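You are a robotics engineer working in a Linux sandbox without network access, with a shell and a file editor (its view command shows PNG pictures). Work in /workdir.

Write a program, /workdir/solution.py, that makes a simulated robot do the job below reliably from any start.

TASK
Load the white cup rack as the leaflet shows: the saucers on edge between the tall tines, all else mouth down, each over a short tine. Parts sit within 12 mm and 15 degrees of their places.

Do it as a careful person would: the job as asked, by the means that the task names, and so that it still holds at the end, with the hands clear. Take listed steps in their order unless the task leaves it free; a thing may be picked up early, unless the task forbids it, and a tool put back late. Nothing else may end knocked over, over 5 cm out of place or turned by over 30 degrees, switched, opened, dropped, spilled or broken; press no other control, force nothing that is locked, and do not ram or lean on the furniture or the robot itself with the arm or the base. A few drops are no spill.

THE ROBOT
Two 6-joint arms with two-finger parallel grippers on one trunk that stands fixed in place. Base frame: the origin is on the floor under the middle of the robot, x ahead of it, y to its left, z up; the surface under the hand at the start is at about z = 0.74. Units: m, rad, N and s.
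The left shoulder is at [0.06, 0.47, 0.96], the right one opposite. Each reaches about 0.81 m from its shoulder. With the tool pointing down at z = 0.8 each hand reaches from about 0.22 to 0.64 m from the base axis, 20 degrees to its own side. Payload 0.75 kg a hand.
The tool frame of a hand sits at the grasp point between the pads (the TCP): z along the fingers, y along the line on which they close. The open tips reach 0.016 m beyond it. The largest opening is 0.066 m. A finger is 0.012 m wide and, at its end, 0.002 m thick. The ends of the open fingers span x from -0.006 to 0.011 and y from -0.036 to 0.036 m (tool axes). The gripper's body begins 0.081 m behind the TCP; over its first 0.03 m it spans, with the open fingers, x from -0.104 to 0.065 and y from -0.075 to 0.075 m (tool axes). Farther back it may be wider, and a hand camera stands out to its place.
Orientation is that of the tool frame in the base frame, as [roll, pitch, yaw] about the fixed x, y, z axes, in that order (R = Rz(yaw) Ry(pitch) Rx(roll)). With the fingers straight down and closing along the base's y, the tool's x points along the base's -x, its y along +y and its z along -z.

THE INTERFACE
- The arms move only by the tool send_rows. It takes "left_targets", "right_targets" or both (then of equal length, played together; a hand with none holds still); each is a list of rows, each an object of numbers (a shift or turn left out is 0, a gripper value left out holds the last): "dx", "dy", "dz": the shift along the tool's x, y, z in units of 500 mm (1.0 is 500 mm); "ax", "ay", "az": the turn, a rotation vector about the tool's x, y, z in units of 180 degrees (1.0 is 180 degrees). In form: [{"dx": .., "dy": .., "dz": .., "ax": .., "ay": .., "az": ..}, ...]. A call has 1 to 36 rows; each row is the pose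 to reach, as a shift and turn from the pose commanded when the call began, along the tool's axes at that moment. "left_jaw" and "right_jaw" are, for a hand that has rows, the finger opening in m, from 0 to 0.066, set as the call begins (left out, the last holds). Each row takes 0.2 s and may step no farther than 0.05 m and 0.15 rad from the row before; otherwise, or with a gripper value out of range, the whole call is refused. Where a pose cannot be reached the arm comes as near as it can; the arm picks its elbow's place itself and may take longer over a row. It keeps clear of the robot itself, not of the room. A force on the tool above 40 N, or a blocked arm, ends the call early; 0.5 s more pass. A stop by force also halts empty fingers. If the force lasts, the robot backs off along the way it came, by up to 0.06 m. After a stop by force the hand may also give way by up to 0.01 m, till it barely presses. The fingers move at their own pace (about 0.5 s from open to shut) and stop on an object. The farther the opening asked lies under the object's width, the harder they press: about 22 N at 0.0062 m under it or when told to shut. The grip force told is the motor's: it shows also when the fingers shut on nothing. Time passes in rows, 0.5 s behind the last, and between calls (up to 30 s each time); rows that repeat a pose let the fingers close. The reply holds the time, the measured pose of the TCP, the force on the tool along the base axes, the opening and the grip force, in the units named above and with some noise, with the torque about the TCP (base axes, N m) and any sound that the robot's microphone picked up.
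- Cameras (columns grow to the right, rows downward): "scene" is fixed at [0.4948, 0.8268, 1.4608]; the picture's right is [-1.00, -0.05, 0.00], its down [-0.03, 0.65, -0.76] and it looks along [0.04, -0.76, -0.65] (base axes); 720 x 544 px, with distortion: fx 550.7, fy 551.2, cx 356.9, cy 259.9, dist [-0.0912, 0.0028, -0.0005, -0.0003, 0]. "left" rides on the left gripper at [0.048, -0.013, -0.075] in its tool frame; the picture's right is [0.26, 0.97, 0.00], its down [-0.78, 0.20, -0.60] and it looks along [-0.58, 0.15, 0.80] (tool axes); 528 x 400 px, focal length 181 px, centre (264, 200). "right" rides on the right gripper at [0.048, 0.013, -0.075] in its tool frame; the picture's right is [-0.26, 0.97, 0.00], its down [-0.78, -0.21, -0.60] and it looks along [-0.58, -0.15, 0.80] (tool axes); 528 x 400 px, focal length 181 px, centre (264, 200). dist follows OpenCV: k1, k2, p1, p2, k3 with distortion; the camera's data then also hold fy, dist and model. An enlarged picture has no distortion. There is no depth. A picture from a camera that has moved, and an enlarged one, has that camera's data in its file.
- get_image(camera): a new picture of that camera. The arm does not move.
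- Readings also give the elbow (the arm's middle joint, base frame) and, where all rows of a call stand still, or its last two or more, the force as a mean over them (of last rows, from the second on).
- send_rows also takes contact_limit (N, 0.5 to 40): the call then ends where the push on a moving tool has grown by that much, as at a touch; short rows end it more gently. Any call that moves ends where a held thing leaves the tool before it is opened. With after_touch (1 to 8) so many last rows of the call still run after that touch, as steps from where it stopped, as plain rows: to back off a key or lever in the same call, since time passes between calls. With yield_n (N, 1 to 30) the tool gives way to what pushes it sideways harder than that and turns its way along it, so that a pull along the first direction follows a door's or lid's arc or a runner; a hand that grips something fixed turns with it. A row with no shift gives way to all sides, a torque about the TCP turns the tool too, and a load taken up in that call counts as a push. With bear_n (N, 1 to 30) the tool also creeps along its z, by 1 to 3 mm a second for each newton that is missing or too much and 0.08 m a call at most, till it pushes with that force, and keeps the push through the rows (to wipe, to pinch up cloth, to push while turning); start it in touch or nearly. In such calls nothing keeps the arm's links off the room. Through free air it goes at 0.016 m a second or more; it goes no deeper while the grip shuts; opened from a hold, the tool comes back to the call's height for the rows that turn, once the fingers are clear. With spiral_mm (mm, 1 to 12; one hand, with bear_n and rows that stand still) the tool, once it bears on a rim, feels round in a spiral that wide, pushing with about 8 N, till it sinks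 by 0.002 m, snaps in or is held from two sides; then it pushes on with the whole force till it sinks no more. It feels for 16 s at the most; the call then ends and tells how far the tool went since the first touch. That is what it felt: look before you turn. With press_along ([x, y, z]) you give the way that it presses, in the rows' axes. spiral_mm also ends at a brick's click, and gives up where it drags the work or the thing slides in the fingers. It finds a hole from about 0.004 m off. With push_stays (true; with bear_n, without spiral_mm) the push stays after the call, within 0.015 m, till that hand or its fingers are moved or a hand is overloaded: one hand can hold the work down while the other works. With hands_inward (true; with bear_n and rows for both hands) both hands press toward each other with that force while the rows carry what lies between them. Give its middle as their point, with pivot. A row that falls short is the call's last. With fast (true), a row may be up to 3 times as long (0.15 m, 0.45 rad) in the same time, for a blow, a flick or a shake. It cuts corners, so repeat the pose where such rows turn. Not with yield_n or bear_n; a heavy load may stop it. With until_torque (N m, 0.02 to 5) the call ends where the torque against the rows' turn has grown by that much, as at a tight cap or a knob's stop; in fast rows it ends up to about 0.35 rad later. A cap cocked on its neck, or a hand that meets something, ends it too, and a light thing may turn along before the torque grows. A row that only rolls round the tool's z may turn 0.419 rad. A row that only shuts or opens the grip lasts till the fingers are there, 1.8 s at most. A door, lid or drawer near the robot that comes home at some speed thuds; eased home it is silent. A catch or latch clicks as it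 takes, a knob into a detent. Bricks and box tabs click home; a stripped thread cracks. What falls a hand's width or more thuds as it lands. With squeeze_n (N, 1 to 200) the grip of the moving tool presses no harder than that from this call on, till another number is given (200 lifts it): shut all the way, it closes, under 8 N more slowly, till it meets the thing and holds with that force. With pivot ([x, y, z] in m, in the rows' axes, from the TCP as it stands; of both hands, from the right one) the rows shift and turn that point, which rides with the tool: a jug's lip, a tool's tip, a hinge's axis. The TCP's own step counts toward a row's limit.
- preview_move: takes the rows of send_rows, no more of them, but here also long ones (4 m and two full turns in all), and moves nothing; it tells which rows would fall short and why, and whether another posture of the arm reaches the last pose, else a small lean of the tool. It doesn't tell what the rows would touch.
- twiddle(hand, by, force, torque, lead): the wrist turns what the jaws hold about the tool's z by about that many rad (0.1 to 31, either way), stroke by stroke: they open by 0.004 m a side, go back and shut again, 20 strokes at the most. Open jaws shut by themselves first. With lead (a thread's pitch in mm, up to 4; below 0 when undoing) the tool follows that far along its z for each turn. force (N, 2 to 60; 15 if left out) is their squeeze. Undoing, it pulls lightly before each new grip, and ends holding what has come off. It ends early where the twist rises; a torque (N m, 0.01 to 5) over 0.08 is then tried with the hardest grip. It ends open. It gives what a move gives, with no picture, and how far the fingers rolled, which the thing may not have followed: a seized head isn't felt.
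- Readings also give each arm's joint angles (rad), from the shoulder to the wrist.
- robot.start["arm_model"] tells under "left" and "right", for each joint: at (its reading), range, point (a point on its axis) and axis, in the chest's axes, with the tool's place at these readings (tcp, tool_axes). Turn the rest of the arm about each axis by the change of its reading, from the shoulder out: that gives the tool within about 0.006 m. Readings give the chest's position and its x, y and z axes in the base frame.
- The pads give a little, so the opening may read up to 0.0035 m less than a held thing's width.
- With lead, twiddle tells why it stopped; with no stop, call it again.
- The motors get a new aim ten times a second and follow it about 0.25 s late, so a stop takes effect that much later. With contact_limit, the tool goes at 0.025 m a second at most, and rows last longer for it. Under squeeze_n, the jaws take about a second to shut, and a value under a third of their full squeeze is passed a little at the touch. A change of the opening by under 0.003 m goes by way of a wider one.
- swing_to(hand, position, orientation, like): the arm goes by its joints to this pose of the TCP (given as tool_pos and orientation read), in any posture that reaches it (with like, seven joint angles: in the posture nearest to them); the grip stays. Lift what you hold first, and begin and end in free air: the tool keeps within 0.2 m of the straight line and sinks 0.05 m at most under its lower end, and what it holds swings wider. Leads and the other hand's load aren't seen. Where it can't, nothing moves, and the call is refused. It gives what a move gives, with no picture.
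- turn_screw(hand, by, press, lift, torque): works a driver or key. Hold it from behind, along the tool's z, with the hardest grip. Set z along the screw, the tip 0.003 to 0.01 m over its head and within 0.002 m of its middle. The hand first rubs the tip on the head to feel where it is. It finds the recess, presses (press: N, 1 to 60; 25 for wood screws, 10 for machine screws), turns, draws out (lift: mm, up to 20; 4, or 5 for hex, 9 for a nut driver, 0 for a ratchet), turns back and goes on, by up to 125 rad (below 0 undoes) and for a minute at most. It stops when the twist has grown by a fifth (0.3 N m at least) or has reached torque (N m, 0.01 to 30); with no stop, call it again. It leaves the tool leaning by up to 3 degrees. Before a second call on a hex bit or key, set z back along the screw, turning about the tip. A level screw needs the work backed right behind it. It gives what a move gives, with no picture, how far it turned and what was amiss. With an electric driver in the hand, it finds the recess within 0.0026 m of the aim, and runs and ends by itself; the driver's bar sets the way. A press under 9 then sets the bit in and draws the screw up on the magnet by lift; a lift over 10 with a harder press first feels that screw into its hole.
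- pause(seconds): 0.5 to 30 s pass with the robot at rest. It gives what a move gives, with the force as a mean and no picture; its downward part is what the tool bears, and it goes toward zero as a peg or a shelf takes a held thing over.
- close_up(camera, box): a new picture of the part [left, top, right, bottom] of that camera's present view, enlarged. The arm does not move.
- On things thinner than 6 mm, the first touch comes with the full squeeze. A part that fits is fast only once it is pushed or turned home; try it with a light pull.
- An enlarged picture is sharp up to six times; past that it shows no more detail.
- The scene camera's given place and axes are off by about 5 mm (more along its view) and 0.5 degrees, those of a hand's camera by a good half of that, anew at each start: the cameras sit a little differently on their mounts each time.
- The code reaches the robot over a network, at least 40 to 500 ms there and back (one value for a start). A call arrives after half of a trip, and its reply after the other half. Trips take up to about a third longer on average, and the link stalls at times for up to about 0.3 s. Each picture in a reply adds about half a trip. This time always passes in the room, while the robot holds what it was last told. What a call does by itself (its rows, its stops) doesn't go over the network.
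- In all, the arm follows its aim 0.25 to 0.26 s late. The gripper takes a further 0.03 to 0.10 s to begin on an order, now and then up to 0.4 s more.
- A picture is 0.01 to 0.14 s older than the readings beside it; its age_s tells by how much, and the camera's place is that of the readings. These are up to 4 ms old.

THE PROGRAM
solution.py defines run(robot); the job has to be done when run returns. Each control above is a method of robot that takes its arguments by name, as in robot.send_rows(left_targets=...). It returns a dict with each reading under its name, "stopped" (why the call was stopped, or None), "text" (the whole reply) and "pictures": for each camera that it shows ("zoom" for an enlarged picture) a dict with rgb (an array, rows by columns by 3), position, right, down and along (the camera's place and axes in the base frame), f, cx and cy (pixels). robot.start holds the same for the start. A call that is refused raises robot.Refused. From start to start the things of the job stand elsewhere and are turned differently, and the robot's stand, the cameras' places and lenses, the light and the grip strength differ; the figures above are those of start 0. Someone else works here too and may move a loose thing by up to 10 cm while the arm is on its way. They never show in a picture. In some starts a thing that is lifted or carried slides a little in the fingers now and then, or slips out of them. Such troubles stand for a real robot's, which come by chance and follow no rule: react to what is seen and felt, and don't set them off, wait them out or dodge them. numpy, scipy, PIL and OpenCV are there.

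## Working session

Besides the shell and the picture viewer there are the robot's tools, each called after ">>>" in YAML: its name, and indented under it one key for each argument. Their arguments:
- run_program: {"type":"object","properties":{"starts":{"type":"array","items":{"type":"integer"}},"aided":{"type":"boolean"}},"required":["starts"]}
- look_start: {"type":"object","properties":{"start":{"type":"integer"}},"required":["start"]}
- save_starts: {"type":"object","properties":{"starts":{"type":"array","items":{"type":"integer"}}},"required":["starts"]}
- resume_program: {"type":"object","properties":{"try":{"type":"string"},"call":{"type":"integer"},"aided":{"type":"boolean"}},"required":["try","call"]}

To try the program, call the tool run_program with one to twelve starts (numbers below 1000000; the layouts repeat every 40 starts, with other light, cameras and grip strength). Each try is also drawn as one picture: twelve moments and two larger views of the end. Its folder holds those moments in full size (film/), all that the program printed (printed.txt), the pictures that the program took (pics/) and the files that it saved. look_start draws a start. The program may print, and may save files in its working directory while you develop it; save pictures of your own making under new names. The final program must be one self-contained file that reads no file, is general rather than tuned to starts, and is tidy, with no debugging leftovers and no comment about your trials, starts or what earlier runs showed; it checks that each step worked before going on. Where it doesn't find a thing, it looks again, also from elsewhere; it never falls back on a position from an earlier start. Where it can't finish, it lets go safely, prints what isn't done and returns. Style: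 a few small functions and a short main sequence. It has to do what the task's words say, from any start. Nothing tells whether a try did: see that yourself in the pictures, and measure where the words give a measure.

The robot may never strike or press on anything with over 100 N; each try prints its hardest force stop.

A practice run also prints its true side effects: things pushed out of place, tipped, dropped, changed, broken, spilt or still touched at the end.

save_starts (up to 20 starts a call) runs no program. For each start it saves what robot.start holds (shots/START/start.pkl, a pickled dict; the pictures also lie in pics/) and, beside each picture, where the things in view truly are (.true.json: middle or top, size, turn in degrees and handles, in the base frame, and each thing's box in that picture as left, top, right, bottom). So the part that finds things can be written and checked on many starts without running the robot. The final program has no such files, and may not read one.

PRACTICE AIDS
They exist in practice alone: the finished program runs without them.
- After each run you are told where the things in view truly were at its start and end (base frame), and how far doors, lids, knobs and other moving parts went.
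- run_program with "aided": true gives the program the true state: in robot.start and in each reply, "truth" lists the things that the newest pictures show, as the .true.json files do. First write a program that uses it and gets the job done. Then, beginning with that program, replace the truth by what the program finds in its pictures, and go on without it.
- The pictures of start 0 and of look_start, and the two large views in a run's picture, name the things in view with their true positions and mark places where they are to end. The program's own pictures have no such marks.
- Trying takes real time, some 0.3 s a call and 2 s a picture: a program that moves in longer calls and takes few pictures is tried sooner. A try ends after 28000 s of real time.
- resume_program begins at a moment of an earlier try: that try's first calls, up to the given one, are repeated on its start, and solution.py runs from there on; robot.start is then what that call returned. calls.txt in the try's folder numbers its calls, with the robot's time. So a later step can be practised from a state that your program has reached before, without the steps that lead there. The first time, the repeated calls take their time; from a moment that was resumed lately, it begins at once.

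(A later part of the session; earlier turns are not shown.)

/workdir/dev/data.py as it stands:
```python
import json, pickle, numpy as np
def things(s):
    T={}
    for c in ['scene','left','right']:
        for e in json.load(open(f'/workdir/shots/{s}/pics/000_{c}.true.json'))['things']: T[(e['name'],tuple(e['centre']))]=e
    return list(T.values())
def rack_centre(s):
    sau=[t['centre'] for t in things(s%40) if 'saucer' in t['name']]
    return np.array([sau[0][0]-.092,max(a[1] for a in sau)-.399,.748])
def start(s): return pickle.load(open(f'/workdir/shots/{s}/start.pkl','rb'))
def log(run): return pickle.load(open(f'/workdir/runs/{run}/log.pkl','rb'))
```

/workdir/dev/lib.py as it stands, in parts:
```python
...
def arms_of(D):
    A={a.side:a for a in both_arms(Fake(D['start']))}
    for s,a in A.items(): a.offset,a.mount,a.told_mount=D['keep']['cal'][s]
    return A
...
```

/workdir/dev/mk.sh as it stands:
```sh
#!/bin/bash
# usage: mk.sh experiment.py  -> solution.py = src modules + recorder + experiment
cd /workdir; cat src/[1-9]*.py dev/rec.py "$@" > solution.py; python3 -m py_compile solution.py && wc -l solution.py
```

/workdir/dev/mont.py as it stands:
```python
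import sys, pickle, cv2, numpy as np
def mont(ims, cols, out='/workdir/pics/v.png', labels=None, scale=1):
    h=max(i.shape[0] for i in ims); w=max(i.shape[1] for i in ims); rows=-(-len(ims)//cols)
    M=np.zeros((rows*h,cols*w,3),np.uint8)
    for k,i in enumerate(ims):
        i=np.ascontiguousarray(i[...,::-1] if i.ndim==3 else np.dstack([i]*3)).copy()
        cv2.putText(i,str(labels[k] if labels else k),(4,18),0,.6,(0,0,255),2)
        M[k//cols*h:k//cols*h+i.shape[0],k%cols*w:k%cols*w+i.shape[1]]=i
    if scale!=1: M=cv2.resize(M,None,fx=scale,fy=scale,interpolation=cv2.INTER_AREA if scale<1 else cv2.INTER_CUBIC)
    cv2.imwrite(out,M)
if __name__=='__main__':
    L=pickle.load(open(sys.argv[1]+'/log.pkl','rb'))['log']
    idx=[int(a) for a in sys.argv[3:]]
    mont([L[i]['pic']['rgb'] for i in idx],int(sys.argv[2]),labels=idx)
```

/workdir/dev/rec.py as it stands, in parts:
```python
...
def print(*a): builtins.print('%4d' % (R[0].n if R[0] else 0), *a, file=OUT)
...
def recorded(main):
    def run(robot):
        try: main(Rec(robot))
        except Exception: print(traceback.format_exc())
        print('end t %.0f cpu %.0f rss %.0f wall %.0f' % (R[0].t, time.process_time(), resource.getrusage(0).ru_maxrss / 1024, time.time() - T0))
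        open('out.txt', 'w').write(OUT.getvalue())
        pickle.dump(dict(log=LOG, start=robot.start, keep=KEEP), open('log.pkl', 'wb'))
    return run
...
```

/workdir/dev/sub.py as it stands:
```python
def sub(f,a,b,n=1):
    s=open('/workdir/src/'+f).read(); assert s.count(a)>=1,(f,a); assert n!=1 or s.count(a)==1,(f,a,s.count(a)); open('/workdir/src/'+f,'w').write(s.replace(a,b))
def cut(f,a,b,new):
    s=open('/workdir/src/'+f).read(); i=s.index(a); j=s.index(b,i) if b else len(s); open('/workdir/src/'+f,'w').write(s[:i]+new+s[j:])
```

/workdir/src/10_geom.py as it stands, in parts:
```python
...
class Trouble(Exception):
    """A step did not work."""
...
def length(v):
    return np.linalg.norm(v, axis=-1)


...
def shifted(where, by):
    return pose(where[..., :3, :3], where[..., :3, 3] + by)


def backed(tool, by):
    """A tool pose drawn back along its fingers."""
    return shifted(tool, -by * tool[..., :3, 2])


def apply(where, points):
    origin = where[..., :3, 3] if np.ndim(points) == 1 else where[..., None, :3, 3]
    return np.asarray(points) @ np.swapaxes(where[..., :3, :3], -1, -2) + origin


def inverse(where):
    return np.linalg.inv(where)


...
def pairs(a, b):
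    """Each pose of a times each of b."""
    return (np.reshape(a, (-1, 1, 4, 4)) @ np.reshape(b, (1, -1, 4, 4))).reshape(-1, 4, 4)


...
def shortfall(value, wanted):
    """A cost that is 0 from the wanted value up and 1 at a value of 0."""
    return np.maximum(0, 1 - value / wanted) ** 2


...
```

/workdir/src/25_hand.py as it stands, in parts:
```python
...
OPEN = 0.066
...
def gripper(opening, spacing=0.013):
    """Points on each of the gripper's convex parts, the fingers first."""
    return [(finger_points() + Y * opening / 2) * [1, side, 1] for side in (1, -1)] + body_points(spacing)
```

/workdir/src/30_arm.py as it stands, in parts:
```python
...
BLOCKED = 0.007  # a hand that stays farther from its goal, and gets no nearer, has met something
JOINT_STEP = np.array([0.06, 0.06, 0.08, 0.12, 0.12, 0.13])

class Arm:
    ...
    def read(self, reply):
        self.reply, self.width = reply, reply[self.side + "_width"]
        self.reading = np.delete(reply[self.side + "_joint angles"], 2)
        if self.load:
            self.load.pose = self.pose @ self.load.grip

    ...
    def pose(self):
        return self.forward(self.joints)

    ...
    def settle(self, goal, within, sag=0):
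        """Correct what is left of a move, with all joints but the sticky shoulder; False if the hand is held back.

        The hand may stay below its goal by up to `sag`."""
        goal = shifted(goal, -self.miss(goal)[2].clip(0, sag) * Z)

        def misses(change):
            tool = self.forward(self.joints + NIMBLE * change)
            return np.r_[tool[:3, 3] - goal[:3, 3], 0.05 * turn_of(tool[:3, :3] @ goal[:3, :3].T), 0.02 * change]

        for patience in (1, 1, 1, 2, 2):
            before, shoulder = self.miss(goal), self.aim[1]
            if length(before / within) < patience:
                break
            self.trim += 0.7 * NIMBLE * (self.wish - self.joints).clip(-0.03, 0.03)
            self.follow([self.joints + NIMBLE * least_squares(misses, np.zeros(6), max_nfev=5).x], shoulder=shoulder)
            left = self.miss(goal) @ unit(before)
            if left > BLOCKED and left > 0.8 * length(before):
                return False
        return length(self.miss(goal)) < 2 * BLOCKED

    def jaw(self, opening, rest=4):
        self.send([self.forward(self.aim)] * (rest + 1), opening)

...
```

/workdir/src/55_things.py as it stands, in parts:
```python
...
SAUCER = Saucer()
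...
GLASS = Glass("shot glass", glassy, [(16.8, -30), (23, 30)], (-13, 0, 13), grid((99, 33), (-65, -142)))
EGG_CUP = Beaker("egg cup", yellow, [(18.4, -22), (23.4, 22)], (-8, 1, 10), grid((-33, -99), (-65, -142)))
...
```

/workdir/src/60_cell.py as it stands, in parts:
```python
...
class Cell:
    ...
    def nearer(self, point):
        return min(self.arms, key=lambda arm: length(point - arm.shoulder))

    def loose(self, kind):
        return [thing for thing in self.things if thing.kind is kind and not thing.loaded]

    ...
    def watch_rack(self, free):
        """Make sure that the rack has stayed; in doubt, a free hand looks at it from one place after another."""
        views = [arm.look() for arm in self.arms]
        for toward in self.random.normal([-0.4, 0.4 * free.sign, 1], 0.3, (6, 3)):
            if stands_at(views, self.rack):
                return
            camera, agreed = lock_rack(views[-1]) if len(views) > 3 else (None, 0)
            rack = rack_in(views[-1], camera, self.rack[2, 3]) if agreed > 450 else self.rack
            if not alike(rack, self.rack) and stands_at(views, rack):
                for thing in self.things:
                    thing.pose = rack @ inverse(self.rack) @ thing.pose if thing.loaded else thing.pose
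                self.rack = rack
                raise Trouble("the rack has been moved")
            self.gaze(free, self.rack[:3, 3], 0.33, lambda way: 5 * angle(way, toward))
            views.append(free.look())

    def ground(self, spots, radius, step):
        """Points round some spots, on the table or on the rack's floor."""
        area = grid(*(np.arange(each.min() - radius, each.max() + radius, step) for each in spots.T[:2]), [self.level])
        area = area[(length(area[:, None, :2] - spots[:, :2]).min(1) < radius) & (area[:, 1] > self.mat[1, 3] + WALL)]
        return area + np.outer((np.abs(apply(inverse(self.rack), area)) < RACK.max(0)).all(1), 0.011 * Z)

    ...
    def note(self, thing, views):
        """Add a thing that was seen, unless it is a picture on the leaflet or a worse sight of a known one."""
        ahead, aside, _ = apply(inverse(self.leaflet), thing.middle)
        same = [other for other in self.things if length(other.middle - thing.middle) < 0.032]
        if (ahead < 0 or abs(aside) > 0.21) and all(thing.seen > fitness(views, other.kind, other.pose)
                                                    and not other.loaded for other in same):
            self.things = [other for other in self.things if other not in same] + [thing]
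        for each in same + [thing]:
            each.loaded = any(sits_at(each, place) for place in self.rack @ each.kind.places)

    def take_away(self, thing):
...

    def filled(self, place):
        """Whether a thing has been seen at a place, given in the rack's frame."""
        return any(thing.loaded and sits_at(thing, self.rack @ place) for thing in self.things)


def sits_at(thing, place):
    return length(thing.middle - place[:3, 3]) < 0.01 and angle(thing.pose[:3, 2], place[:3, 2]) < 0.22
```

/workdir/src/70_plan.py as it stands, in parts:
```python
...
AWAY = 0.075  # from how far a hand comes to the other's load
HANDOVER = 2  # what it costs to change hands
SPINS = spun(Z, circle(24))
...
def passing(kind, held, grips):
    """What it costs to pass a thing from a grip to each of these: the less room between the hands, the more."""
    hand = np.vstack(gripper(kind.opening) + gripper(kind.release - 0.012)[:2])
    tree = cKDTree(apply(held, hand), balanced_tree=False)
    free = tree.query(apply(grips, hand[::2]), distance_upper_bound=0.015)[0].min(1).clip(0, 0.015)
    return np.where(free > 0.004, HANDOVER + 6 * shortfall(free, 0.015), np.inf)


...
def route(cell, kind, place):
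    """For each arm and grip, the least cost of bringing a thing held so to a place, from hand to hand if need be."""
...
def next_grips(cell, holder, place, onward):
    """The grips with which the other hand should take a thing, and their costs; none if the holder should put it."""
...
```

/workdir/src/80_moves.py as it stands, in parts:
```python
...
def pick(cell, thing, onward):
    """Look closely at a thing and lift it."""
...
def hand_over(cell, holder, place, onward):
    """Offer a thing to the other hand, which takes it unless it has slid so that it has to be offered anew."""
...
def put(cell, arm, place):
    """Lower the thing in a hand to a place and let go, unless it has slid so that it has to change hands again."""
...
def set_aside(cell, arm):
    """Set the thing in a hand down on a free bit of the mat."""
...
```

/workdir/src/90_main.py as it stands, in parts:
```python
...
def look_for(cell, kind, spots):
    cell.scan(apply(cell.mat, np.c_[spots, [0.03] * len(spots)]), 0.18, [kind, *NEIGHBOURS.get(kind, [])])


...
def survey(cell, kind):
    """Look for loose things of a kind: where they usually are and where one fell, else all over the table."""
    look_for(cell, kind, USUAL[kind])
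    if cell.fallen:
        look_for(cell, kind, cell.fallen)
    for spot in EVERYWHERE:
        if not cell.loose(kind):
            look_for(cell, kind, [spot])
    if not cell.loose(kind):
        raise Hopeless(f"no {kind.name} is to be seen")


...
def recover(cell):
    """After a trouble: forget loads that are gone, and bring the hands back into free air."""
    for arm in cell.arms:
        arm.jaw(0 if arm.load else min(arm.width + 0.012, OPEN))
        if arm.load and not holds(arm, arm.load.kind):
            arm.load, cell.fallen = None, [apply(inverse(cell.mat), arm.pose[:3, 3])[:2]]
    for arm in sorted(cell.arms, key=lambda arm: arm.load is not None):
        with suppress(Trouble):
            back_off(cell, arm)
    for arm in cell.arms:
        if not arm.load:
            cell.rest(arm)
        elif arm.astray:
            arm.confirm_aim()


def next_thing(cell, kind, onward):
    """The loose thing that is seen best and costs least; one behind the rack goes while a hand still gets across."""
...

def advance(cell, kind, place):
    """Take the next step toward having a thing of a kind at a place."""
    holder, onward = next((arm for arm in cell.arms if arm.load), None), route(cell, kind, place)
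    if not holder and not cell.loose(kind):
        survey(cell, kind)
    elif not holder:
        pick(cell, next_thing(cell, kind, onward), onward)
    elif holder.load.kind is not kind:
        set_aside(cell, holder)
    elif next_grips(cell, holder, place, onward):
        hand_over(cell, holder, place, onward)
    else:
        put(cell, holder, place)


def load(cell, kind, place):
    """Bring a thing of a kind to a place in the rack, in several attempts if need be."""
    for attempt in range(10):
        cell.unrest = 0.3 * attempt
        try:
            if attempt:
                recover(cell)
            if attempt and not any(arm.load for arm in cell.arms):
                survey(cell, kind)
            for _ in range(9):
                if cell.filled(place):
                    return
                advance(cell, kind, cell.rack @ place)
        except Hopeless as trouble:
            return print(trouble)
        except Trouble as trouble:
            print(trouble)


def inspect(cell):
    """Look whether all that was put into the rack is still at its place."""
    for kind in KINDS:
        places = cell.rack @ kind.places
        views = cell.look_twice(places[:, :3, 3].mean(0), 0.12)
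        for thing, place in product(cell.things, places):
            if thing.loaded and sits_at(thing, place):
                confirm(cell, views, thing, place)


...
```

```bash
cd /workdir && cat > /tmp/ed.py <<'EOF'
exec(open('dev/sub.py').read())
# pushing from below
sub('30_arm.py', '''JOINT_STEP =''', '''BORNE = 14  # an upward force that friction does not explain: the hand or its load rests on something
JOINT_STEP =''')
sub('30_arm.py', '''        self.reply, self.width = reply, reply[self.side + "_width"]
''', '''        self.reply, self.width = reply, reply[self.side + "_width"]
        self.upthrust, self.squeezes = reply[self.side + "_force"][2], reply[self.side + "_grasp_force"] > 5
''')
sub('30_arm.py', '''            if length(before / within) < patience:
                break
''', '''            if self.upthrust > BORNE:
                return self.upthrust < 1.5 * BORNE and length(before) < BLOCKED
            if length(before / within) < patience:
                break
''')
# the hands' ways in a hand-over
sub('70_plan.py', '''    """What it costs to pass a thing from a grip to each of these: the less room between the hands, the more."""
    hand = np.vstack(gripper(kind.opening) + gripper(kind.release - 0.012)[:2])
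    tree = cKDTree(apply(held, hand), balanced_tree=False)
    free = tree.query(apply(grips, hand[::2]), distance_upper_bound=0.015)[0].min(1).clip(0, 0.015)
''', '''    """What it costs to pass a thing from a grip to each of these: the nearer the hands come and go, the more."""
    hand, steps = np.vstack(gripper(kind.opening) + gripper(kind.release - 0.012)[:2]), np.linspace(0, AWAY, 4)
    tree = cKDTree(np.vstack([apply(backed(held, step), hand) for step in steps]), balanced_tree=False)
    free = np.full(len(grips), 0.015)
    for step in steps:
        gaps = tree.query(apply(backed(grips[free > 0.004], step), hand[::2]), distance_upper_bound=0.015)[0]
        free[free > 0.004] = np.minimum(free[free > 0.004], gaps.min(1))
''')
# the rack
sub('60_cell.py', '''                for thing in self.things:
                    thing.pose = rack @ inverse(self.rack) @ thing.pose if thing.loaded else thing.pose
                self.rack = rack
                raise Trouble("the rack has been moved")
''', '''                self.move_rack(rack)
                raise Trouble("the rack has been moved")
''')
sub('60_cell.py', '''    def ground(self, spots''', '''    def move_rack(self, rack):
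        """Take note of the rack's new pose. What it held has gone with it; other things may prove to be in it."""
        change, self.rack = rack @ inverse(self.rack), rack
        for thing in self.things:
            thing.pose = change @ thing.pose if thing.loaded else thing.pose
            thing.loaded = self.in_place(thing)

    def ground(self, spots''')
sub('60_cell.py', '''            each.loaded = any(sits_at(each, place) for place in self.rack @ each.kind.places)
''', '''            each.loaded = self.in_place(each)
''')
sub('60_cell.py', '''    def filled(self, place):''', '''    def in_place(self, thing):
        return any(sits_at(thing, place) for place in self.rack @ thing.kind.places)

    def in_the_way(self, kind, place):
        """A loose thing that leaves no room for one of a kind at a place, or None."""
        tree = cKDTree(apply(place, kind.surface))
        return next((thing for thing in self.things
                     if not thing.loaded and tree.query(apply(thing.pose, thing.kind.surface))[0].min() < 0.004), None)

    def lacks(self, kind):
        """Whether a thing of a kind is still wanted and none is known to be at hand."""
        return not self.loose(kind) and not all(self.filled(place) for place in kind.places)

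    def filled(self, place):''')
sub('90_main.py', '''        if not cell.loose(kind):
            look_for(cell, kind, [spot])
    if not cell.loose(kind):
        raise Hopeless''', '''        if cell.lacks(kind):
            look_for(cell, kind, [spot])
    if cell.lacks(kind):
        raise Hopeless''')
sub('90_main.py', '''        arm.jaw(0 if arm.load else min(arm.width + 0.012, OPEN))
''', '''        if arm.load or arm.squeezes:
            arm.jaw(0 if arm.load else min(arm.width + 0.012, OPEN))
''')
cut('90_main.py', 'def advance(', 'def load(', '''def advance(cell, kind, place):
    """Take the next step toward having a thing of a kind at a place."""
    holder, onward = next((arm for arm in cell.arms if arm.load), None), route(cell, kind, place)
    stray = cell.in_the_way(kind, place)
    if not holder and stray:
        pick(cell, stray, onward if stray.kind is kind else dict.fromkeys(cell.arms, stray.kind.grip_costs))
    elif not holder and not cell.loose(kind):
        survey(cell, kind)
    elif not holder:
        pick(cell, next_thing(cell, kind, onward), onward)
    elif stray or holder.load.kind is not kind:
        set_aside(cell, holder)
    elif next_grips(cell, holder, place, onward):
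        hand_over(cell, holder, place, onward)
    else:
        put(cell, holder, place)


''')
sub('90_main.py', '''            if attempt and not any(arm.load for arm in cell.arms):
                survey(cell, kind)
''', '''            if attempt and not cell.filled(place) and not any(arm.load for arm in cell.arms):
                cell.watch_rack(cell.nearer(cell.rack[:3, 3]))
                survey(cell, kind)
''')
sub('90_main.py', '''    """Look whether all that was put into the rack is still at its place."""
''', '''    """Look whether all that was put into the rack is still at its place."""
    with suppress(Trouble):
        cell.watch_rack(cell.nearer(cell.rack[:3, 3]))
''')
EOF
python3 /tmp/ed.py; cat src/[1-9]*.py | awk 'length>120'; cat src/40_rack.py; grep -n "read(\|grasp_force" src/*.py; python3 - <<'EOF'
import pickle
s=pickle.load(open('/workdir/shots/5/start.pkl','rb')); print([k for k in s])
EOF
```

```text
# ---------------------------------------------------------------- the rack as a measuring rule

MAT, WIRE = 0.748, 0.004  # the mat's height; a wire's thickness
HANDLE = np.array([-0.1415, 0, 0.056])
SLOTS = 12.5 + 45 * np.arange(4)


def rack_points(wires, spacing):
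    """Points along wires given by their ends in millimetres, and the wires' directions there."""
    lines = [segment(a, b, spacing) for a, b in np.array(wires) / 1000]
    return np.vstack(lines), np.vstack([[unit(line[-1] - line[0])] * len(line) for line in lines])


FLOOR = [((16.5 * i, -175, 6), (16.5 * i, 175, 6)) for i in range(-8, 9)]
FLOOR += [((-130, 45.5 * i, 2), (130, 45.5 * i, 2)) for i in range(-4, 5)]
RIMS = [((-134, y, z), (134, y, z)) for y in (-186.3, 186.3) for z in (28, 52)]
RIMS += [((x, -180, z), (x, 180, z)) for x in (-140.2, 140.2) for z in (28, 52)]
TALL_TINES = [((x, y + side, 30), (x, y + side, 86)) for x in (49.5, 99) for y in SLOTS for side in (-10.1, 10.1)]
SHORT_TINES = [((x, y, 6), (x, y, 43)) for x in (-99, -33, 33, 99) for y in (-142, -65, 53.5, 141.5) if min(x, y) < 0]
RAILS = [((x, -5, 22), (x, 165, 22)) for x in (39, 110)] + [((-140, -68, 59), (-140, 68, 59))]
WIRES, WIRE_WAYS = rack_points(FLOOR + RIMS + TALL_TINES, 0.0085)
RACK = rack_points(FLOOR + RIMS + TALL_TINES + SHORT_TINES + RAILS, 0.004)[0]


def match_wires(view, camera, search):
    """Wire points seen within `search` metres of where a camera at that pose in the rack's frame expects them.

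    Gives their indices, their pixels, the wires' normals in the picture and the wires' widths there."""
    pixels = view.project(WIRES, camera)
    index = np.flatnonzero(view.holds(pixels, 4))
    if not len(index):
        return [], None, None, None
    points, pixels = WIRES[index], pixels[index]
    sideways = unit(np.cross(WIRE_WAYS[index], points - camera[:3, 3]))
    normals = unit(view.project(points + WIRE_WAYS[index] * 1e-3, camera) - pixels + 1e-9)[:, ::-1] * [1, -1]
    widths = np.abs(((view.project(points + sideways * WIRE, camera) - pixels) * normals).sum(1))[:, None]
    steps = np.linspace(-1, 1, 41) * search / WIRE * widths
    white = view.rgb.min(2).astype(np.float32)
    left, *core, right = [sample(white, pixels[:, None] + normals[:, None] * (steps + o)[..., None])
                          for o in (-np.maximum(0.9 * widths, 2), -0.3 * widths, 0.3 * widths,
                                    np.maximum(0.9 * widths, 2))]
    ridge = np.nan_to_num(np.mean(core, 0) - (left + right) / 2)
    rows, best = np.arange(len(index)), ridge.argmax(1)
    clear = (ridge - 0.2 * np.minimum(left, right) - 0.6 * np.abs(left - right))[rows, best] > 6
    good = clear & (best > 0) & (best < 40)
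    return index[good], (pixels + normals * steps[rows, best][:, None])[good], normals[good], widths[good, 0]


def fit_rack(view, camera, searches=(0.006, 0.004, 0.0025)):
    """Refine a camera's pose in the rack's frame; also gives how many wire points agree."""
    for search in searches:
        index, pixels, normals, widths = match_wires(view, camera, search)
        if len(index) < 40:
            return camera, 0

        def misses(d):
            off = ((view.project(WIRES[index], camera @ small(d)) - pixels) * normals).sum(1)
            return np.r_[off * WIRE / widths, 0.1 * d[:3]] * 1000

        fit = least_squares(misses, np.zeros(6), loss="cauchy", f_scale=150 * search, x_scale=0.01, max_nfev=10)
        camera = camera @ small(fit.x)
    return camera, (np.abs(fit.fun[:-3]) < 0.8).sum()


def handle_blobs(view):
    """Pixels of the largest blue patches, the bluest first; one of them may be the rack's handle."""
    red, green, blue = view.chroma(0.7)
    for level in (0.6, 0.42, 0.25):
        mask = (blue - red > level) & (blue - green > level / 2) & (blue > 3.8)
        _, labels, stats, _ = cv2.connectedComponentsWithStats(mask.astype(np.uint8))
        largest = 1 + np.argsort(-stats[1:, cv2.CC_STAT_AREA])[:3]
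        yield from (np.argwhere(labels == i)[:, ::-1] for i in largest if stats[i, cv2.CC_STAT_AREA] > 40)


def rack_by_handle(view, blob):
    """Rough pose of the rack if this patch is its handle, else None."""
    points = view.on_plane(blob, MAT + HANDLE[2])
    _, _, (along, across) = np.linalg.svd(points[:, :2] - points[:, :2].mean(0), full_matrices=False)
    span = points[:, :2] @ along
    if not 0.1 < np.ptp(span) < 0.19:
        return None
    middle = along * (span.min() + span.max()) / 2 + across * np.median(points[:, :2] @ across)
    return frame(np.r_[middle, MAT + HANDLE[2]], Z, np.r_[along * np.sign(along[1]), 0]) @ moved(-HANDLE)


def thin_lines(view):
    """A layer that is high on thin bright lines."""
    lines = np.float32(cv2.morphologyEx(view.rgb.min(2), cv2.MORPH_TOPHAT, np.ones((9, 9), np.uint8)).clip(0, 80))
    return (cv2.GaussianBlur(lines, (0, 0), 1.0) - 0.8 * cv2.GaussianBlur(lines, (0, 0), 5)) * ~view.hidden


def lock_rack(view):
    """The camera's pose in the rack's frame, sought round the handle; and how many wire points agree."""
    trials = grid(*[np.linspace(-1, 1, 9)] * 4) * [0.1, 0.1, 0.06, 0.12]
    lines, spins, fits = thin_lines(view), turn(trials[:, :3]), [(None, 0)]
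    for rack in (rack_by_handle(view, blob) for blob in handle_blobs(view)):
        if rack is None or max(agreed for _, agreed in fits) > 300:
            continue
        camera = inverse(rack) @ view.pose
        seen = (WIRES[::5] - HANDLE) @ spins + (HANDLE - camera[:3, 3]) * (1 + trials[:, 3, None, None])
        score = np.nansum(sample(lines, view.project(seen, pose(camera[:3, :3]))), 1)
        for best in np.argsort(-score)[:3]:
            place = HANDLE + spins[best] @ (camera[:3, 3] - HANDLE) * (1 + trials[best, 3])
            fits.append(fit_rack(view, pose(spins[best] @ camera[:3, :3], place), (0.008, 0.006, 0.004, 0.0025)))
    return max(fits, key=lambda fit: fit[1])
src/30_arm.py:26:        self.read(robot.start)
src/30_arm.py:63:    def read(self, reply):
src/30_arm.py:65:        self.upthrust, self.squeezes = reply[self.side + "_force"][2], reply[self.side + "_grasp_force"] > 5
src/30_arm.py:122:                arm.read(reply)
['stopped', 'text', 't', 'left_tool_pos', 'left_orientation', 'left_force', 'left_wrist_torque', 'left_width', 'left_grasp_force', 'left_joint angles', 'left_elbow', 'right_tool_pos', 'right_orientation', 'right_force', 'right_wrist_torque', 'right_width', 'right_grasp_force', 'right_joint angles', 'right_elbow', 'chest position', 'chest axes', 'pictures', 'arm_model']
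```

```bash
cd /workdir && export OMP_NUM_THREADS=1 OPENBLAS_NUM_THREADS=1 && sed -i 's/N\[.rows.\]+=len(poses)/self.upthrust=0; &/' dev/kin.py && (python3 dev/kin.py 5 2 > /tmp/k1.txt 2>&1 & python3 dev/kin.py 0 32 > /tmp/k2.txt 2>&1; wait); cut -c1-140 /tmp/k1.txt; grep -c " ok " /tmp/k2.txt; grep "cpu\|FAIL\|NOMEET\|Error" /tmp/k2.txt | cut -c1-160
```

```text
5 aucer ok 2s l30@18 e1.22 (c2.4 w22) put(c1.7 f10 t61 e0.97)
5 aucer ok 2s l30@18 e1.17 (c1.4 w22) put(c0.8 f14 t46 e0.95)
5 aucer ok 2s l15@19 e1.14 (c0.7 w22) put(c0.4 f14 t32 e0.80)
5 aucer ok 2s l15@19 e1.03 (c0.7 w22) put(c0.4 f14 t32 e1.06)
5 o cup ok 13s l0/2@0 e1.57 (c3.9 w66) r135/-10@66 e1.22 put(c1.6 f13 t45 e0.96)
5 o cup ok 14s l0/2@0 e1.66 (c5.0 w66) r90/1@44 e1.13 l165/-9@79 e1.41 put(c0.2 f12 t15 e1.50)
5 o cup ok 11s l0/2@0 e1.97 (c4.6 w66) r90/-9@46 e1.12 l180/-9@69 e1.90 put(c0.1 f18 t0 e1.16)
5 o cup ok 10s l0/1@0 e2.07 (c6.1 w66) r89/1@44 e1.13 l165/-9@79 e1.41 put(c1.3 f9 t14 e1.62)
5 glass ok 14s r119/-12@35 e2.15 (c4.9 w66) put(c3.0 f17 t60 e1.05)
5 glass ok 16s r83/15@22 e0.89 (c5.0 w54) l59/-13@77 e1.78 r149/-13@56 e1.01 put(c1.9 f9 t30 e0.78)
5 glass ok 5s r0/0@0 e1.36 (c3.9 w66) l135/-13@66 e1.37 put(c1.7 f11 t45 e0.93)
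5 glass ok 14s r29/12@29 e1.02 (c8.4 w66) l180/-12@83 e1.98 r90/0@35 e0.82 l0/12@69 e1.94 r149/-13@79 e1.21 put(c0.4 f12 t30 e1.17)
5 g cup ok 14s r0/1@0 e1.74 (c2.3 w66) l149/1@64 e1.86 put(c0.3 f13 t30 e1.11)
5 g cup ok 11s r0/9@0 e1.37 (c6.5 w66) l89/0@44 e1.01 r180/-7@69 e1.34 put(c1.1 f9 t0 e0.67)
5 g cup ok 8s r0/1@0 e1.58 (c2.5 w66) l165/-8@75 e1.20 put(c0.1 f12 t15 e0.83)
5 g cup ok 13s r0/10@0 e1.98 (c8.2 w66) l90/0@44 e1.01 r180/-7@69 e1.34 put(c2.8 f6 t0 e1.11)
5 cpu 151 {'rows': 5701, 'calls': 444}
2 aucer ok 4s l0@19 e1.06 (c2.7 w22) r15@55 e1.55 put(c0.4 f17 t32 e1.00)
2 aucer ok 4s l0@19 e0.89 (c3.4 w22) r30@41 e1.57 put(c0.8 f14 t46 e1.09)
2 aucer ok 3s l15@32 e1.08 (c4.0 w22) r15@41 e1.54 put(c1.4 f10 t46 e0.90)
2 aucer ok 2s l30@32 e0.83 (c3.4 w22) put(c2.2 f10 t61 e0.88)
2 o cup ok 9s l0/1@0 e1.88 (c2.1 w66) r165/2@74 e1.68 put(c0.1 f13 t15 e0.96)
2 o cup ok 7s l0/1@0 e1.20 (c3.0 w66) r149/-10@79 e1.44 put(c0.7 f10 t30 e0.91)
2 o cup ok 8s l0/1@0 e1.63 (c2.1 w66) r180/2@90 e1.70 put(c0.1 f17 t0 e0.83)
2 o cup ok 9s l0/2@0 e1.47 (c4.2 w66) r165/-9@96 e1.55 put(c1.9 f8 t15 e0.71)
2 glass ok 8s r0/13@0 e1.20 (c6.5 w66) l89/12@72 e1.28 r149/-13@61 e2.03 put(c0.3 f20 t30 e1.14)
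2 glass ok 10s r0/13@0 e1.89 (c6.1 w66) l90/0@46 e0.83 r165/-12@75 e1.58 put(c0.1 f12 t15 e0.86)
2 glass ok 11s r0/13@0 e0.86 (c6.0 w66) l89/0@46 e1.08 r165/-12@75 e1.58 put(c0.1 f21 t14 e1.11)
2 glass ok 12s r119/-13@35 e0.62 (c9.1 w66) l45/0@66 e1.17 r165/-13@72 e2.17 put(c0.1 f12 t14 e1.32)
2 g cup ok 13s r0/10@0 e2.11 (c5.4 w66) l89/0@44 e0.88 r180/-8@61 e1.97 put(c0.0 f17 t0 e1.08)
2 g cup ok 11s r0/10@0 e1.80 (c6.3 w66) l89/1@44 e0.88 r180/-8@61 e1.97 put(c0.9 f9 t0 e1.35)
2 g cup ok 11s r0/10@0 e1.99 (c5.4 w66) l90/-8@46 e0.86 r180/-8@61 e1.95 put(c0.0 f17 t0 e1.42)
2 g cup ok 16s r0/10@0 e1.71 (c6.7 w66) l180/-7@89 e1.30 r90/1@35 e1.59 l0/9@69 e1.23 r165/-7@94 e1.83 put(c0.5 f10 t15 e1.35)
2 cpu 139 {'rows': 6315, 'calls': 488}
32
0 cpu 150 {'rows': 5258, 'calls': 417}
32 cpu 165 {'rows': 5559, 'calls': 435}
```

```bash
cd /workdir && export OMP_NUM_THREADS=1 OPENBLAS_NUM_THREADS=1 && cat > /tmp/a.py <<'EOF'
exec(open('/workdir/dev/lib.py').read())
import time
def old(kind, held, grips):
    hand = np.vstack(gripper(kind.opening) + gripper(kind.release - 0.012)[:2])
    tree = cKDTree(apply(held, hand), balanced_tree=False)
    free = tree.query(apply(grips, hand[::2]), distance_upper_bound=0.015)[0].min(1).clip(0, 0.015)
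    return np.where(free > 0.004, HANDOVER + 6 * shortfall(free, 0.015), np.inf)
def new(kind, held, grips):
    hand = np.vstack(gripper(kind.opening) + gripper(kind.release - 0.012)[:2])
    trail = np.vstack([part - by * Z for part in gripper(0)[3::2] for by in (0.025, 0.05, AWAY)])
    free = np.min([cKDTree(apply(held, a), balanced_tree=False).query(apply(grips, b[::2]), distance_upper_bound=0.015)[0].min(1) for a,b in ((np.r_[hand,trail],hand),(hand,trail))],0).clip(0,.015)
    return np.where(free > 0.004, HANDOVER + 6 * shortfall(free, 0.015), np.inf)
for kind in (GLASS,EGG_CUP,SAUCER):
    g=kind.grips[::2]
    for f in (old,passing,new):
        t=time.time(); C=np.array([f(kind,h,pairs(SPINS[:13:2],g)).reshape(-1,len(g)).min(0) for h in g]); 
        if f is old: C0=C
        with np.errstate(invalid='ignore'): print(kind.name,f.__name__,'%.1fs'%(time.time()-t),np.isfinite(C).sum(),(C>C0+.5).sum(),[(int(i),int(j)) for i,j in np.argwhere(C>C0+.5)[:8]])
    if kind is not SAUCER: print(C0[2].round(1)); print(C[2].round(1))
EOF
python3 /tmp/a.py
```

```text
shot glass old 3.9s 566 0 []
shot glass passing 5.7s 566 0 []
shot glass new 4.8s 566 0 []
[inf inf inf inf inf inf inf inf inf inf inf inf inf inf inf 3.9 inf inf 2.  2.2 3.2 2.  2.  2.2 2.  2.  2.1 2.  2.  2.1 2.  2.  2.  2.  2.  2.  2.  2.  2. ]
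[inf inf inf inf inf inf inf inf inf inf inf inf inf inf inf 3.9 inf inf 2.  2.2 3.2 2.  2.  2.2 2.  2.  2.1 2.  2.  2.1 2.  2.  2.  2.  2.  2.  2.  2.  2. ]
egg cup old 3.9s 537 0 []
egg cup passing 5.3s 537 0 []
egg cup new 5.3s 537 0 []
[inf inf inf inf inf inf inf inf inf inf inf inf inf inf inf inf inf inf 2.  2.3 3.1 2.  2.  2.2 2.  2.  2.1 2.  2.  2.  2.  2.  2.  2.  2.  2.  2.  2.  2. ]
[inf inf inf inf inf inf inf inf inf inf inf inf inf inf inf inf inf inf 2.  2.3 3.1 2.  2.  2.2 2.  2.  2.1 2.  2.  2.  2.  2.  2.  2.  2.  2.  2.  2.  2. ]
saucer old 0.1s 49 0 []
saucer passing 0.2s 49 0 []
saucer new 0.1s 49 0 []
```

```bash
cd /workdir && export OMP_NUM_THREADS=1 OPENBLAS_NUM_THREADS=1 && cat > /tmp/a.py <<'EOF'
exec(open('/workdir/dev/lib.py').read())
for run,n,t,kind,back in [('026_start87',101,'right',SAUCER,0),('024_start46',132,'right',SAUCER,0),('024_start57',84,'right',SAUCER,0),('025_start69',103,'right',SAUCER,0),('026_start83',117,'right',SAUCER,0),('026_start90',99,'right',SAUCER,0),('026_start94',892,'left',EGG_CUP,0),('026_start94',892,'right',EGG_CUP,0)]:
    D=data.log(run); AA=arms_of(D)
    for a in AA.values(): a.read(D['log'][n-1][2])
    T=AA[t]; H=AA['left' if t=='right' else 'right']
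    print(run,n,passing(kind,H.pose,T.pose[None]))
EOF
python3 /tmp/a.py; grep -n -B4 -A6 "^ 892 " runs/026_start94/out.txt | cut -c1-170 | head -24
```

```text
026_start87 101 [5.0437]
024_start46 132 [4.5353]
024_start57 84 [inf]
025_start69 103 [4.6851]
026_start83 117 [2.]
026_start90 99 [2.]
026_start94 892 [inf]
026_start94 892 [inf]
268- 882   closed right w 42.2 phi 0 h 8 off 0.7 tool tilt 1 true-est [-0.4  0.7 -0.3](tool) tilt true 1 est 1 yaw -90
269- 883  handover
270- 887   check right w 41.3 moved [ 1.1  2.2 -2.3  3.4 -0.8  2.7] phi 4 h 6 off 2.4 fit 0.65 true-est [-0.9  0.9  0.9](tool) tilt true 20 est 16 yaw -73
271- 891   before closing left true-est [ 0.9  1.3 -0.5](tool) tilt true 20 est 16 yaw -73
272: 892   closed left w 40.1 phi 75 h -2 off 1.8 tool tilt 58 true-est [ 1.4  1.4 -0.1](tool) tilt true 20 est 17 yaw -73
273- 895  handover
274- 900   check left w 40.2 moved [-1.5  1.9  0.7  2.3  1.2  1.1] phi 76 h -1 off 1.5 fit 0.56 true-est [-1.  -2.1 -0.6](tool) tilt true 136 est 135 yaw -102
275- 904   before closing right true-est [-1.3  0.1  0.5](tool) tilt true 136 est 135 yaw -102
276- 905   closed right w 39.6 phi 165 h -8 off 1.2 tool tilt 37 true-est [-2.8  0.6 -0.3](tool) tilt true 136 est 135 yaw -102
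277- 908  put
278- 912   check right w 39.7 moved [-2.3 -1.6 -4.1 -0.5 -0.7  2.4] phi 164 h -5 off 1.6 fit 0.65 true-est [-0.6  0.8  1. ](tool) tilt true 179 est 179 yaw -65
```

```bash
cd /workdir && cp -r src bak/src_027 && cat > dev/e15.py <<'EOF'
DONE = set()
_put_stances, _let_go, _inspect = put_stances, let_go, inspect
def put_stances(cell, arm, place):
    kind = arm.load.kind
    index = int(length(apply(cell.rack, np.array(kind.places)[:, :3, 3]) - place[:3, 3]).argmin())
    if kind is not SAUCER and (kind, index) not in DONE and index in (0, 3):
        PENDING[0] = (kind, index)
        place = shifted(place, np.array([0.0, 0.0135, 0]) * (1 if index else -1))
    return _put_stances(cell, arm, place)
PENDING = [None]
def let_go(cell, arm):
    if PENDING[0] and PENDING[0] not in DONE: DONE.add(PENDING[0]); print('INJECTED off-place put')
    return _let_go(cell, arm)
def inspect(cell):
    if 'rack' not in DONE:
        DONE.add('rack'); print('INJECTED wrong rack')
        cell.rack = shifted(cell.rack, np.array([.008, .010, 0]))
        for t in cell.things: t.pose = shifted(t.pose, np.array([.008, .010, 0]))
    return _inspect(cell)
run = recorded(run)
EOF
dev/mk.sh dev/e15.py
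```

```text
1772 solution.py
```

>>> run_program:
  starts: [80,107,113,114,118]
  aided: true

```text
start 80: the program ran to its end; ended at 3714 s after 1415 calls; force stops 4, the hardest at 40 N; side effects: none; picture: runs/027_start80/film.png
truly, at the start (base frame, m): espresso saucer middle [0.62, 0.449, 0.808], turned -90.0 degrees; espresso saucer middle [0.62, 0.403, 0.808], turned -90.0 degrees; espresso saucer middle [0.62, 0.357, 0.808], turned -90.0 degrees; espresso saucer middle [0.62, 0.311, 0.808], turned -90.0 degrees; espresso cup middle [0.505, 0.43, 0.775], turned -90.0 degrees; espresso cup middle [0.505, 0.335, 0.775], turned -90.0 degrees; espresso cup middle [0.413, 0.43, 0.775], turned -90.0 degrees; espresso cup middle [0.393, 0.352, 0.775], turned 76.0 degrees; shot glass middle [0.657, -0.191, 0.778], turned 22.0 degrees; shot glass middle [0.779, -0.284, 0.76], turned 104.0 degrees; shot glass middle [0.573, -0.225, 0.778], turned -90.0 degrees; shot glass middle [0.629, -0.446, 0.77], turned 159.0 degrees; egg cup middle [0.488, -0.23, 0.77], turned -90.0 degrees; egg cup middle [0.488, -0.322, 0.77], turned -90.0 degrees; egg cup middle [0.406, -0.23, 0.77], turned -90.0 degrees; egg cup middle [0.406, -0.322, 0.77], turned -90.0 degrees
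truly, at the end (base frame, m): espresso saucer middle [0.605, 0.109, 0.817], turned -4.0 degrees; espresso saucer middle [0.605, 0.064, 0.817], turned -3.0 degrees; espresso saucer middle [0.605, 0.154, 0.817], turned 1.0 degrees; espresso saucer middle [0.605, 0.199, 0.817], turned -1.0 degrees; espresso cup middle [0.431, 0.19, 0.783], turned -91.0 degrees; espresso cup middle [0.498, 0.102, 0.783], turned -170.0 degrees; espresso cup middle [0.498, 0.191, 0.783], turned -125.0 degrees; espresso cup middle [0.432, 0.103, 0.783], turned -120.0 degrees; shot glass middle [0.562, -0.015, 0.786], turned -98.0 degrees; shot glass middle [0.631, -0.015, 0.786], turned -108.0 degrees; shot glass middle [0.563, -0.091, 0.786], turned -177.0 degrees; shot glass middle [0.629, -0.093, 0.786], turned -18.0 degrees; egg cup middle [0.497, -0.091, 0.778], turned 65.0 degrees; egg cup middle [0.431, -0.014, 0.778], turned -174.0 degrees; egg cup middle [0.43, -0.091, 0.778], turned -89.0 degrees; egg cup middle [0.497, -0.015, 0.778], turned 18.0 degrees

start 107: the program ran to its end; ended at 2642 s after 1086 calls; force stops 0; side effects: none; picture: runs/027_start107/film.png
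truly, at the start (base frame, m): espresso saucer middle [0.57, 0.449, 0.808], turned -90.0 degrees; espresso saucer middle [0.57, 0.403, 0.808], turned -90.0 degrees; espresso saucer middle [0.57, 0.357, 0.808], turned -90.0 degrees; espresso saucer middle [0.57, 0.311, 0.808], turned -90.0 degrees; espresso cup middle [0.455, 0.43, 0.775], turned -90.0 degrees; espresso cup middle [0.455, 0.335, 0.775], turned -90.0 degrees; espresso cup middle [0.366, 0.446, 0.775], turned -93.0 degrees; espresso cup middle [0.363, 0.335, 0.775], turned -90.0 degrees; shot glass middle [0.671, -0.449, 0.76], turned -51.0 degrees; shot glass middle [0.637, -0.323, 0.778], turned -1.0 degrees; shot glass middle [0.731, -0.259, 0.76], turned 79.0 degrees; shot glass middle [0.465, -0.452, 0.76], turned 1.0 degrees; egg cup middle [0.438, -0.23, 0.77], turned -90.0 degrees; egg cup middle [0.419, -0.323, 0.77], turned 90.0 degrees; egg cup middle [0.355, -0.208, 0.77], turned -15.0 degrees; egg cup middle [0.356, -0.322, 0.77], turned -90.0 degrees
truly, at the end (base frame, m): espresso saucer middle [0.554, 0.154, 0.817], turned -4.0 degrees; espresso saucer middle [0.554, 0.063, 0.817], turned 2.0 degrees; espresso saucer middle [0.554, 0.109, 0.817], turned -4.0 degrees; espresso saucer middle [0.554, 0.198, 0.817], turned -6.0 degrees; espresso cup middle [0.447, 0.193, 0.783], turned 104.0 degrees; espresso cup middle [0.446, 0.103, 0.783], turned 180.0 degrees; espresso cup middle [0.38, 0.103, 0.783], turned -175.0 degrees; espresso cup middle [0.381, 0.188, 0.783], turned -121.0 degrees; shot glass middle [0.513, -0.092, 0.786], turned -8.0 degrees; shot glass middle [0.514, -0.015, 0.786], turned -110.0 degrees; shot glass middle [0.579, -0.091, 0.786], turned 77.0 degrees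; shot glass middle [0.579, -0.013, 0.786], turned -67.0 degrees; egg cup middle [0.38, -0.092, 0.778], turned -14.0 degrees; egg cup middle [0.448, -0.014, 0.778], turned -25.0 degrees; egg cup middle [0.448, -0.092, 0.778], turned -72.0 degrees; egg cup middle [0.38, -0.017, 0.778], turned 13.0 degrees

start 113: the program ran to its end; ended at 2935 s after 1298 calls; force stops 0; side effects: none; picture: runs/027_start113/film.png
truly, at the start (base frame, m): espresso saucer middle [0.62, 0.449, 0.808], turned -90.0 degrees; espresso saucer middle [0.62, 0.403, 0.808], turned -90.0 degrees; espresso saucer middle [0.62, 0.357, 0.808], turned -90.0 degrees; espresso saucer middle [0.62, 0.311, 0.808], turned -90.0 degrees; espresso cup middle [0.505, 0.43, 0.775], turned -90.0 degrees; espresso cup middle [0.518, 0.327, 0.775], turned 2.0 degrees; espresso cup middle [0.413, 0.43, 0.775], turned -90.0 degrees; espresso cup middle [0.413, 0.335, 0.775], turned -90.0 degrees; shot glass middle [0.777, -0.323, 0.76], turned 80.0 degrees; shot glass middle [0.643, -0.378, 0.778], turned -52.0 degrees; shot glass middle [0.596, -0.182, 0.778], turned -22.0 degrees; shot glass middle [0.401, -0.428, 0.77], turned -69.0 degrees; egg cup middle [0.488, -0.23, 0.77], turned -90.0 degrees; egg cup middle [0.488, -0.322, 0.77], turned -90.0 degrees; egg cup middle [0.406, -0.23, 0.77], turned -90.0 degrees; egg cup middle [0.388, -0.341, 0.77], turned 112.0 degrees
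truly, at the end (base frame, m): espresso saucer middle [0.605, 0.109, 0.817], turned -3.0 degrees; espresso saucer middle [0.605, 0.154, 0.817], turned -3.0 degrees; espresso saucer middle [0.605, 0.064, 0.817], turned -2.0 degrees; espresso saucer middle [0.605, 0.199, 0.817], turned -3.0 degrees; espresso cup middle [0.497, 0.195, 0.783], turned 10.0 degrees; espresso cup middle [0.497, 0.103, 0.783], turned 65.0 degrees; espresso cup middle [0.431, 0.106, 0.783], turned 104.0 degrees; espresso cup middle [0.429, 0.191, 0.783], turned -174.0 degrees; shot glass middle [0.629, -0.013, 0.786], turned -100.0 degrees; shot glass middle [0.562, -0.013, 0.786], turned -18.0 degrees; shot glass middle [0.564, -0.09, 0.786], turned 146.0 degrees; shot glass middle [0.629, -0.091, 0.786], turned -126.0 degrees; egg cup middle [0.498, -0.092, 0.778], turned -26.0 degrees; egg cup middle [0.432, -0.093, 0.778], turned 144.0 degrees; egg cup middle [0.431, -0.014, 0.778], turned 22.0 degrees; egg cup middle [0.495, -0.013, 0.778], turned 120.0 degrees

start 114: the program ran to its end; ended at 5693 s after 2256 calls; force stops 0; side effects: none; picture: runs/027_start114/film.png
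truly, at the start (base frame, m): espresso saucer middle [0.57, 0.299, 0.808], turned -90.0 degrees; espresso saucer middle [0.57, 0.253, 0.808], turned -90.0 degrees; espresso saucer middle [0.57, 0.207, 0.808], turned -90.0 degrees; espresso saucer middle [0.57, 0.161, 0.808], turned -90.0 degrees; espresso cup middle [0.455, 0.28, 0.775], turned -90.0 degrees; espresso cup middle [0.455, 0.185, 0.775], turned -90.0 degrees; espresso cup middle [0.381, 0.277, 0.775], turned 179.0 degrees; espresso cup middle [0.363, 0.185, 0.775], turned -90.0 degrees; shot glass middle [0.507, -0.464, 0.778], turned 66.0 degrees; shot glass middle [0.405, -0.572, 0.77], turned -100.0 degrees; shot glass middle [0.603, -0.509, 0.778], turned 152.0 degrees; shot glass middle [0.741, -0.457, 0.77], turned 2.0 degrees; egg cup middle [0.438, -0.38, 0.77], turned -90.0 degrees; egg cup middle [0.423, -0.454, 0.77], turned -104.0 degrees; egg cup middle [0.356, -0.38, 0.77], turned -90.0 degrees; egg cup middle [0.337, -0.475, 0.77], turned -12.0 degrees
truly, at the end (base frame, m): espresso saucer middle [0.554, -0.041, 0.817], turned 2.0 degrees; espresso saucer middle [0.554, -0.086, 0.817], turned 0.0 degrees; espresso saucer middle [0.554, 0.004, 0.817], turned 0.0 degrees; espresso saucer middle [0.554, 0.049, 0.817], turned -8.0 degrees; espresso cup middle [0.38, -0.046, 0.783], turned 0.0 degrees; espresso cup middle [0.446, -0.047, 0.783], turned 176.0 degrees; espresso cup middle [0.446, 0.042, 0.783], turned -84.0 degrees; espresso cup middle [0.379, 0.042, 0.783], turned -58.0 degrees; shot glass middle [0.581, -0.24, 0.786], turned 77.0 degrees; shot glass middle [0.581, -0.165, 0.786], turned 104.0 degrees; shot glass middle [0.514, -0.164, 0.786], turned -111.0 degrees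; shot glass middle [0.512, -0.241, 0.786], turned 60.0 degrees; egg cup middle [0.448, -0.165, 0.778], turned 113.0 degrees; egg cup middle [0.381, -0.165, 0.778], turned -73.0 degrees; egg cup middle [0.447, -0.241, 0.778], turned -136.0 degrees; egg cup middle [0.381, -0.241, 0.778], turned 41.0 degrees

start 118: the program ran to its end; ended at 2845 s after 1101 calls; force stops 0; side effects: none; picture: runs/027_start118/film.png
truly, at the start (base frame, m): espresso saucer middle [0.57, 0.399, 0.808], turned -90.0 degrees; espresso saucer middle [0.57, 0.353, 0.808], turned -90.0 degrees; espresso saucer middle [0.57, 0.307, 0.808], turned -90.0 degrees; espresso saucer middle [0.57, 0.261, 0.808], turned -90.0 degrees; espresso cup middle [0.442, 0.381, 0.775], turned 19.0 degrees; espresso cup middle [0.455, 0.285, 0.775], turned -90.0 degrees; espresso cup middle [0.363, 0.38, 0.775], turned -90.0 degrees; espresso cup middle [0.339, 0.301, 0.775], turned 152.0 degrees; shot glass middle [0.724, -0.29, 0.76], turned -84.0 degrees; shot glass middle [0.656, -0.482, 0.76], turned 34.0 degrees; shot glass middle [0.343, -0.496, 0.76], turned -175.0 degrees; shot glass middle [0.502, -0.255, 0.778], turned -14.0 degrees; egg cup middle [0.43, -0.294, 0.77], turned 107.0 degrees; egg cup middle [0.438, -0.372, 0.77], turned -90.0 degrees; egg cup middle [0.356, -0.28, 0.77], turned -90.0 degrees; egg cup middle [0.356, -0.372, 0.77], turned -90.0 degrees
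truly, at the end (base frame, m): espresso saucer middle [0.554, 0.059, 0.817], turned -4.0 degrees; espresso saucer middle [0.554, 0.149, 0.817], turned -2.0 degrees; espresso saucer middle [0.554, 0.014, 0.817], turned 0.0 degrees; espresso saucer middle [0.554, 0.104, 0.817], turned -8.0 degrees; espresso cup middle [0.445, 0.143, 0.783], turned -95.0 degrees; espresso cup middle [0.444, 0.054, 0.783], turned -161.0 degrees; espresso cup middle [0.38, 0.143, 0.783], turned -111.0 degrees; espresso cup middle [0.381, 0.053, 0.783], turned -88.0 degrees; shot glass middle [0.514, -0.063, 0.786], turned 14.0 degrees; shot glass middle [0.579, -0.063, 0.786], turned -77.0 degrees; shot glass middle [0.58, -0.141, 0.786], turned 105.0 degrees; shot glass middle [0.513, -0.142, 0.786], turned 5.0 degrees; egg cup middle [0.448, -0.065, 0.778], turned -136.0 degrees; egg cup middle [0.38, -0.066, 0.778], turned -125.0 degrees; egg cup middle [0.381, -0.144, 0.778], turned 170.0 degrees; egg cup middle [0.446, -0.144, 0.778], turned 66.0 degrees
```

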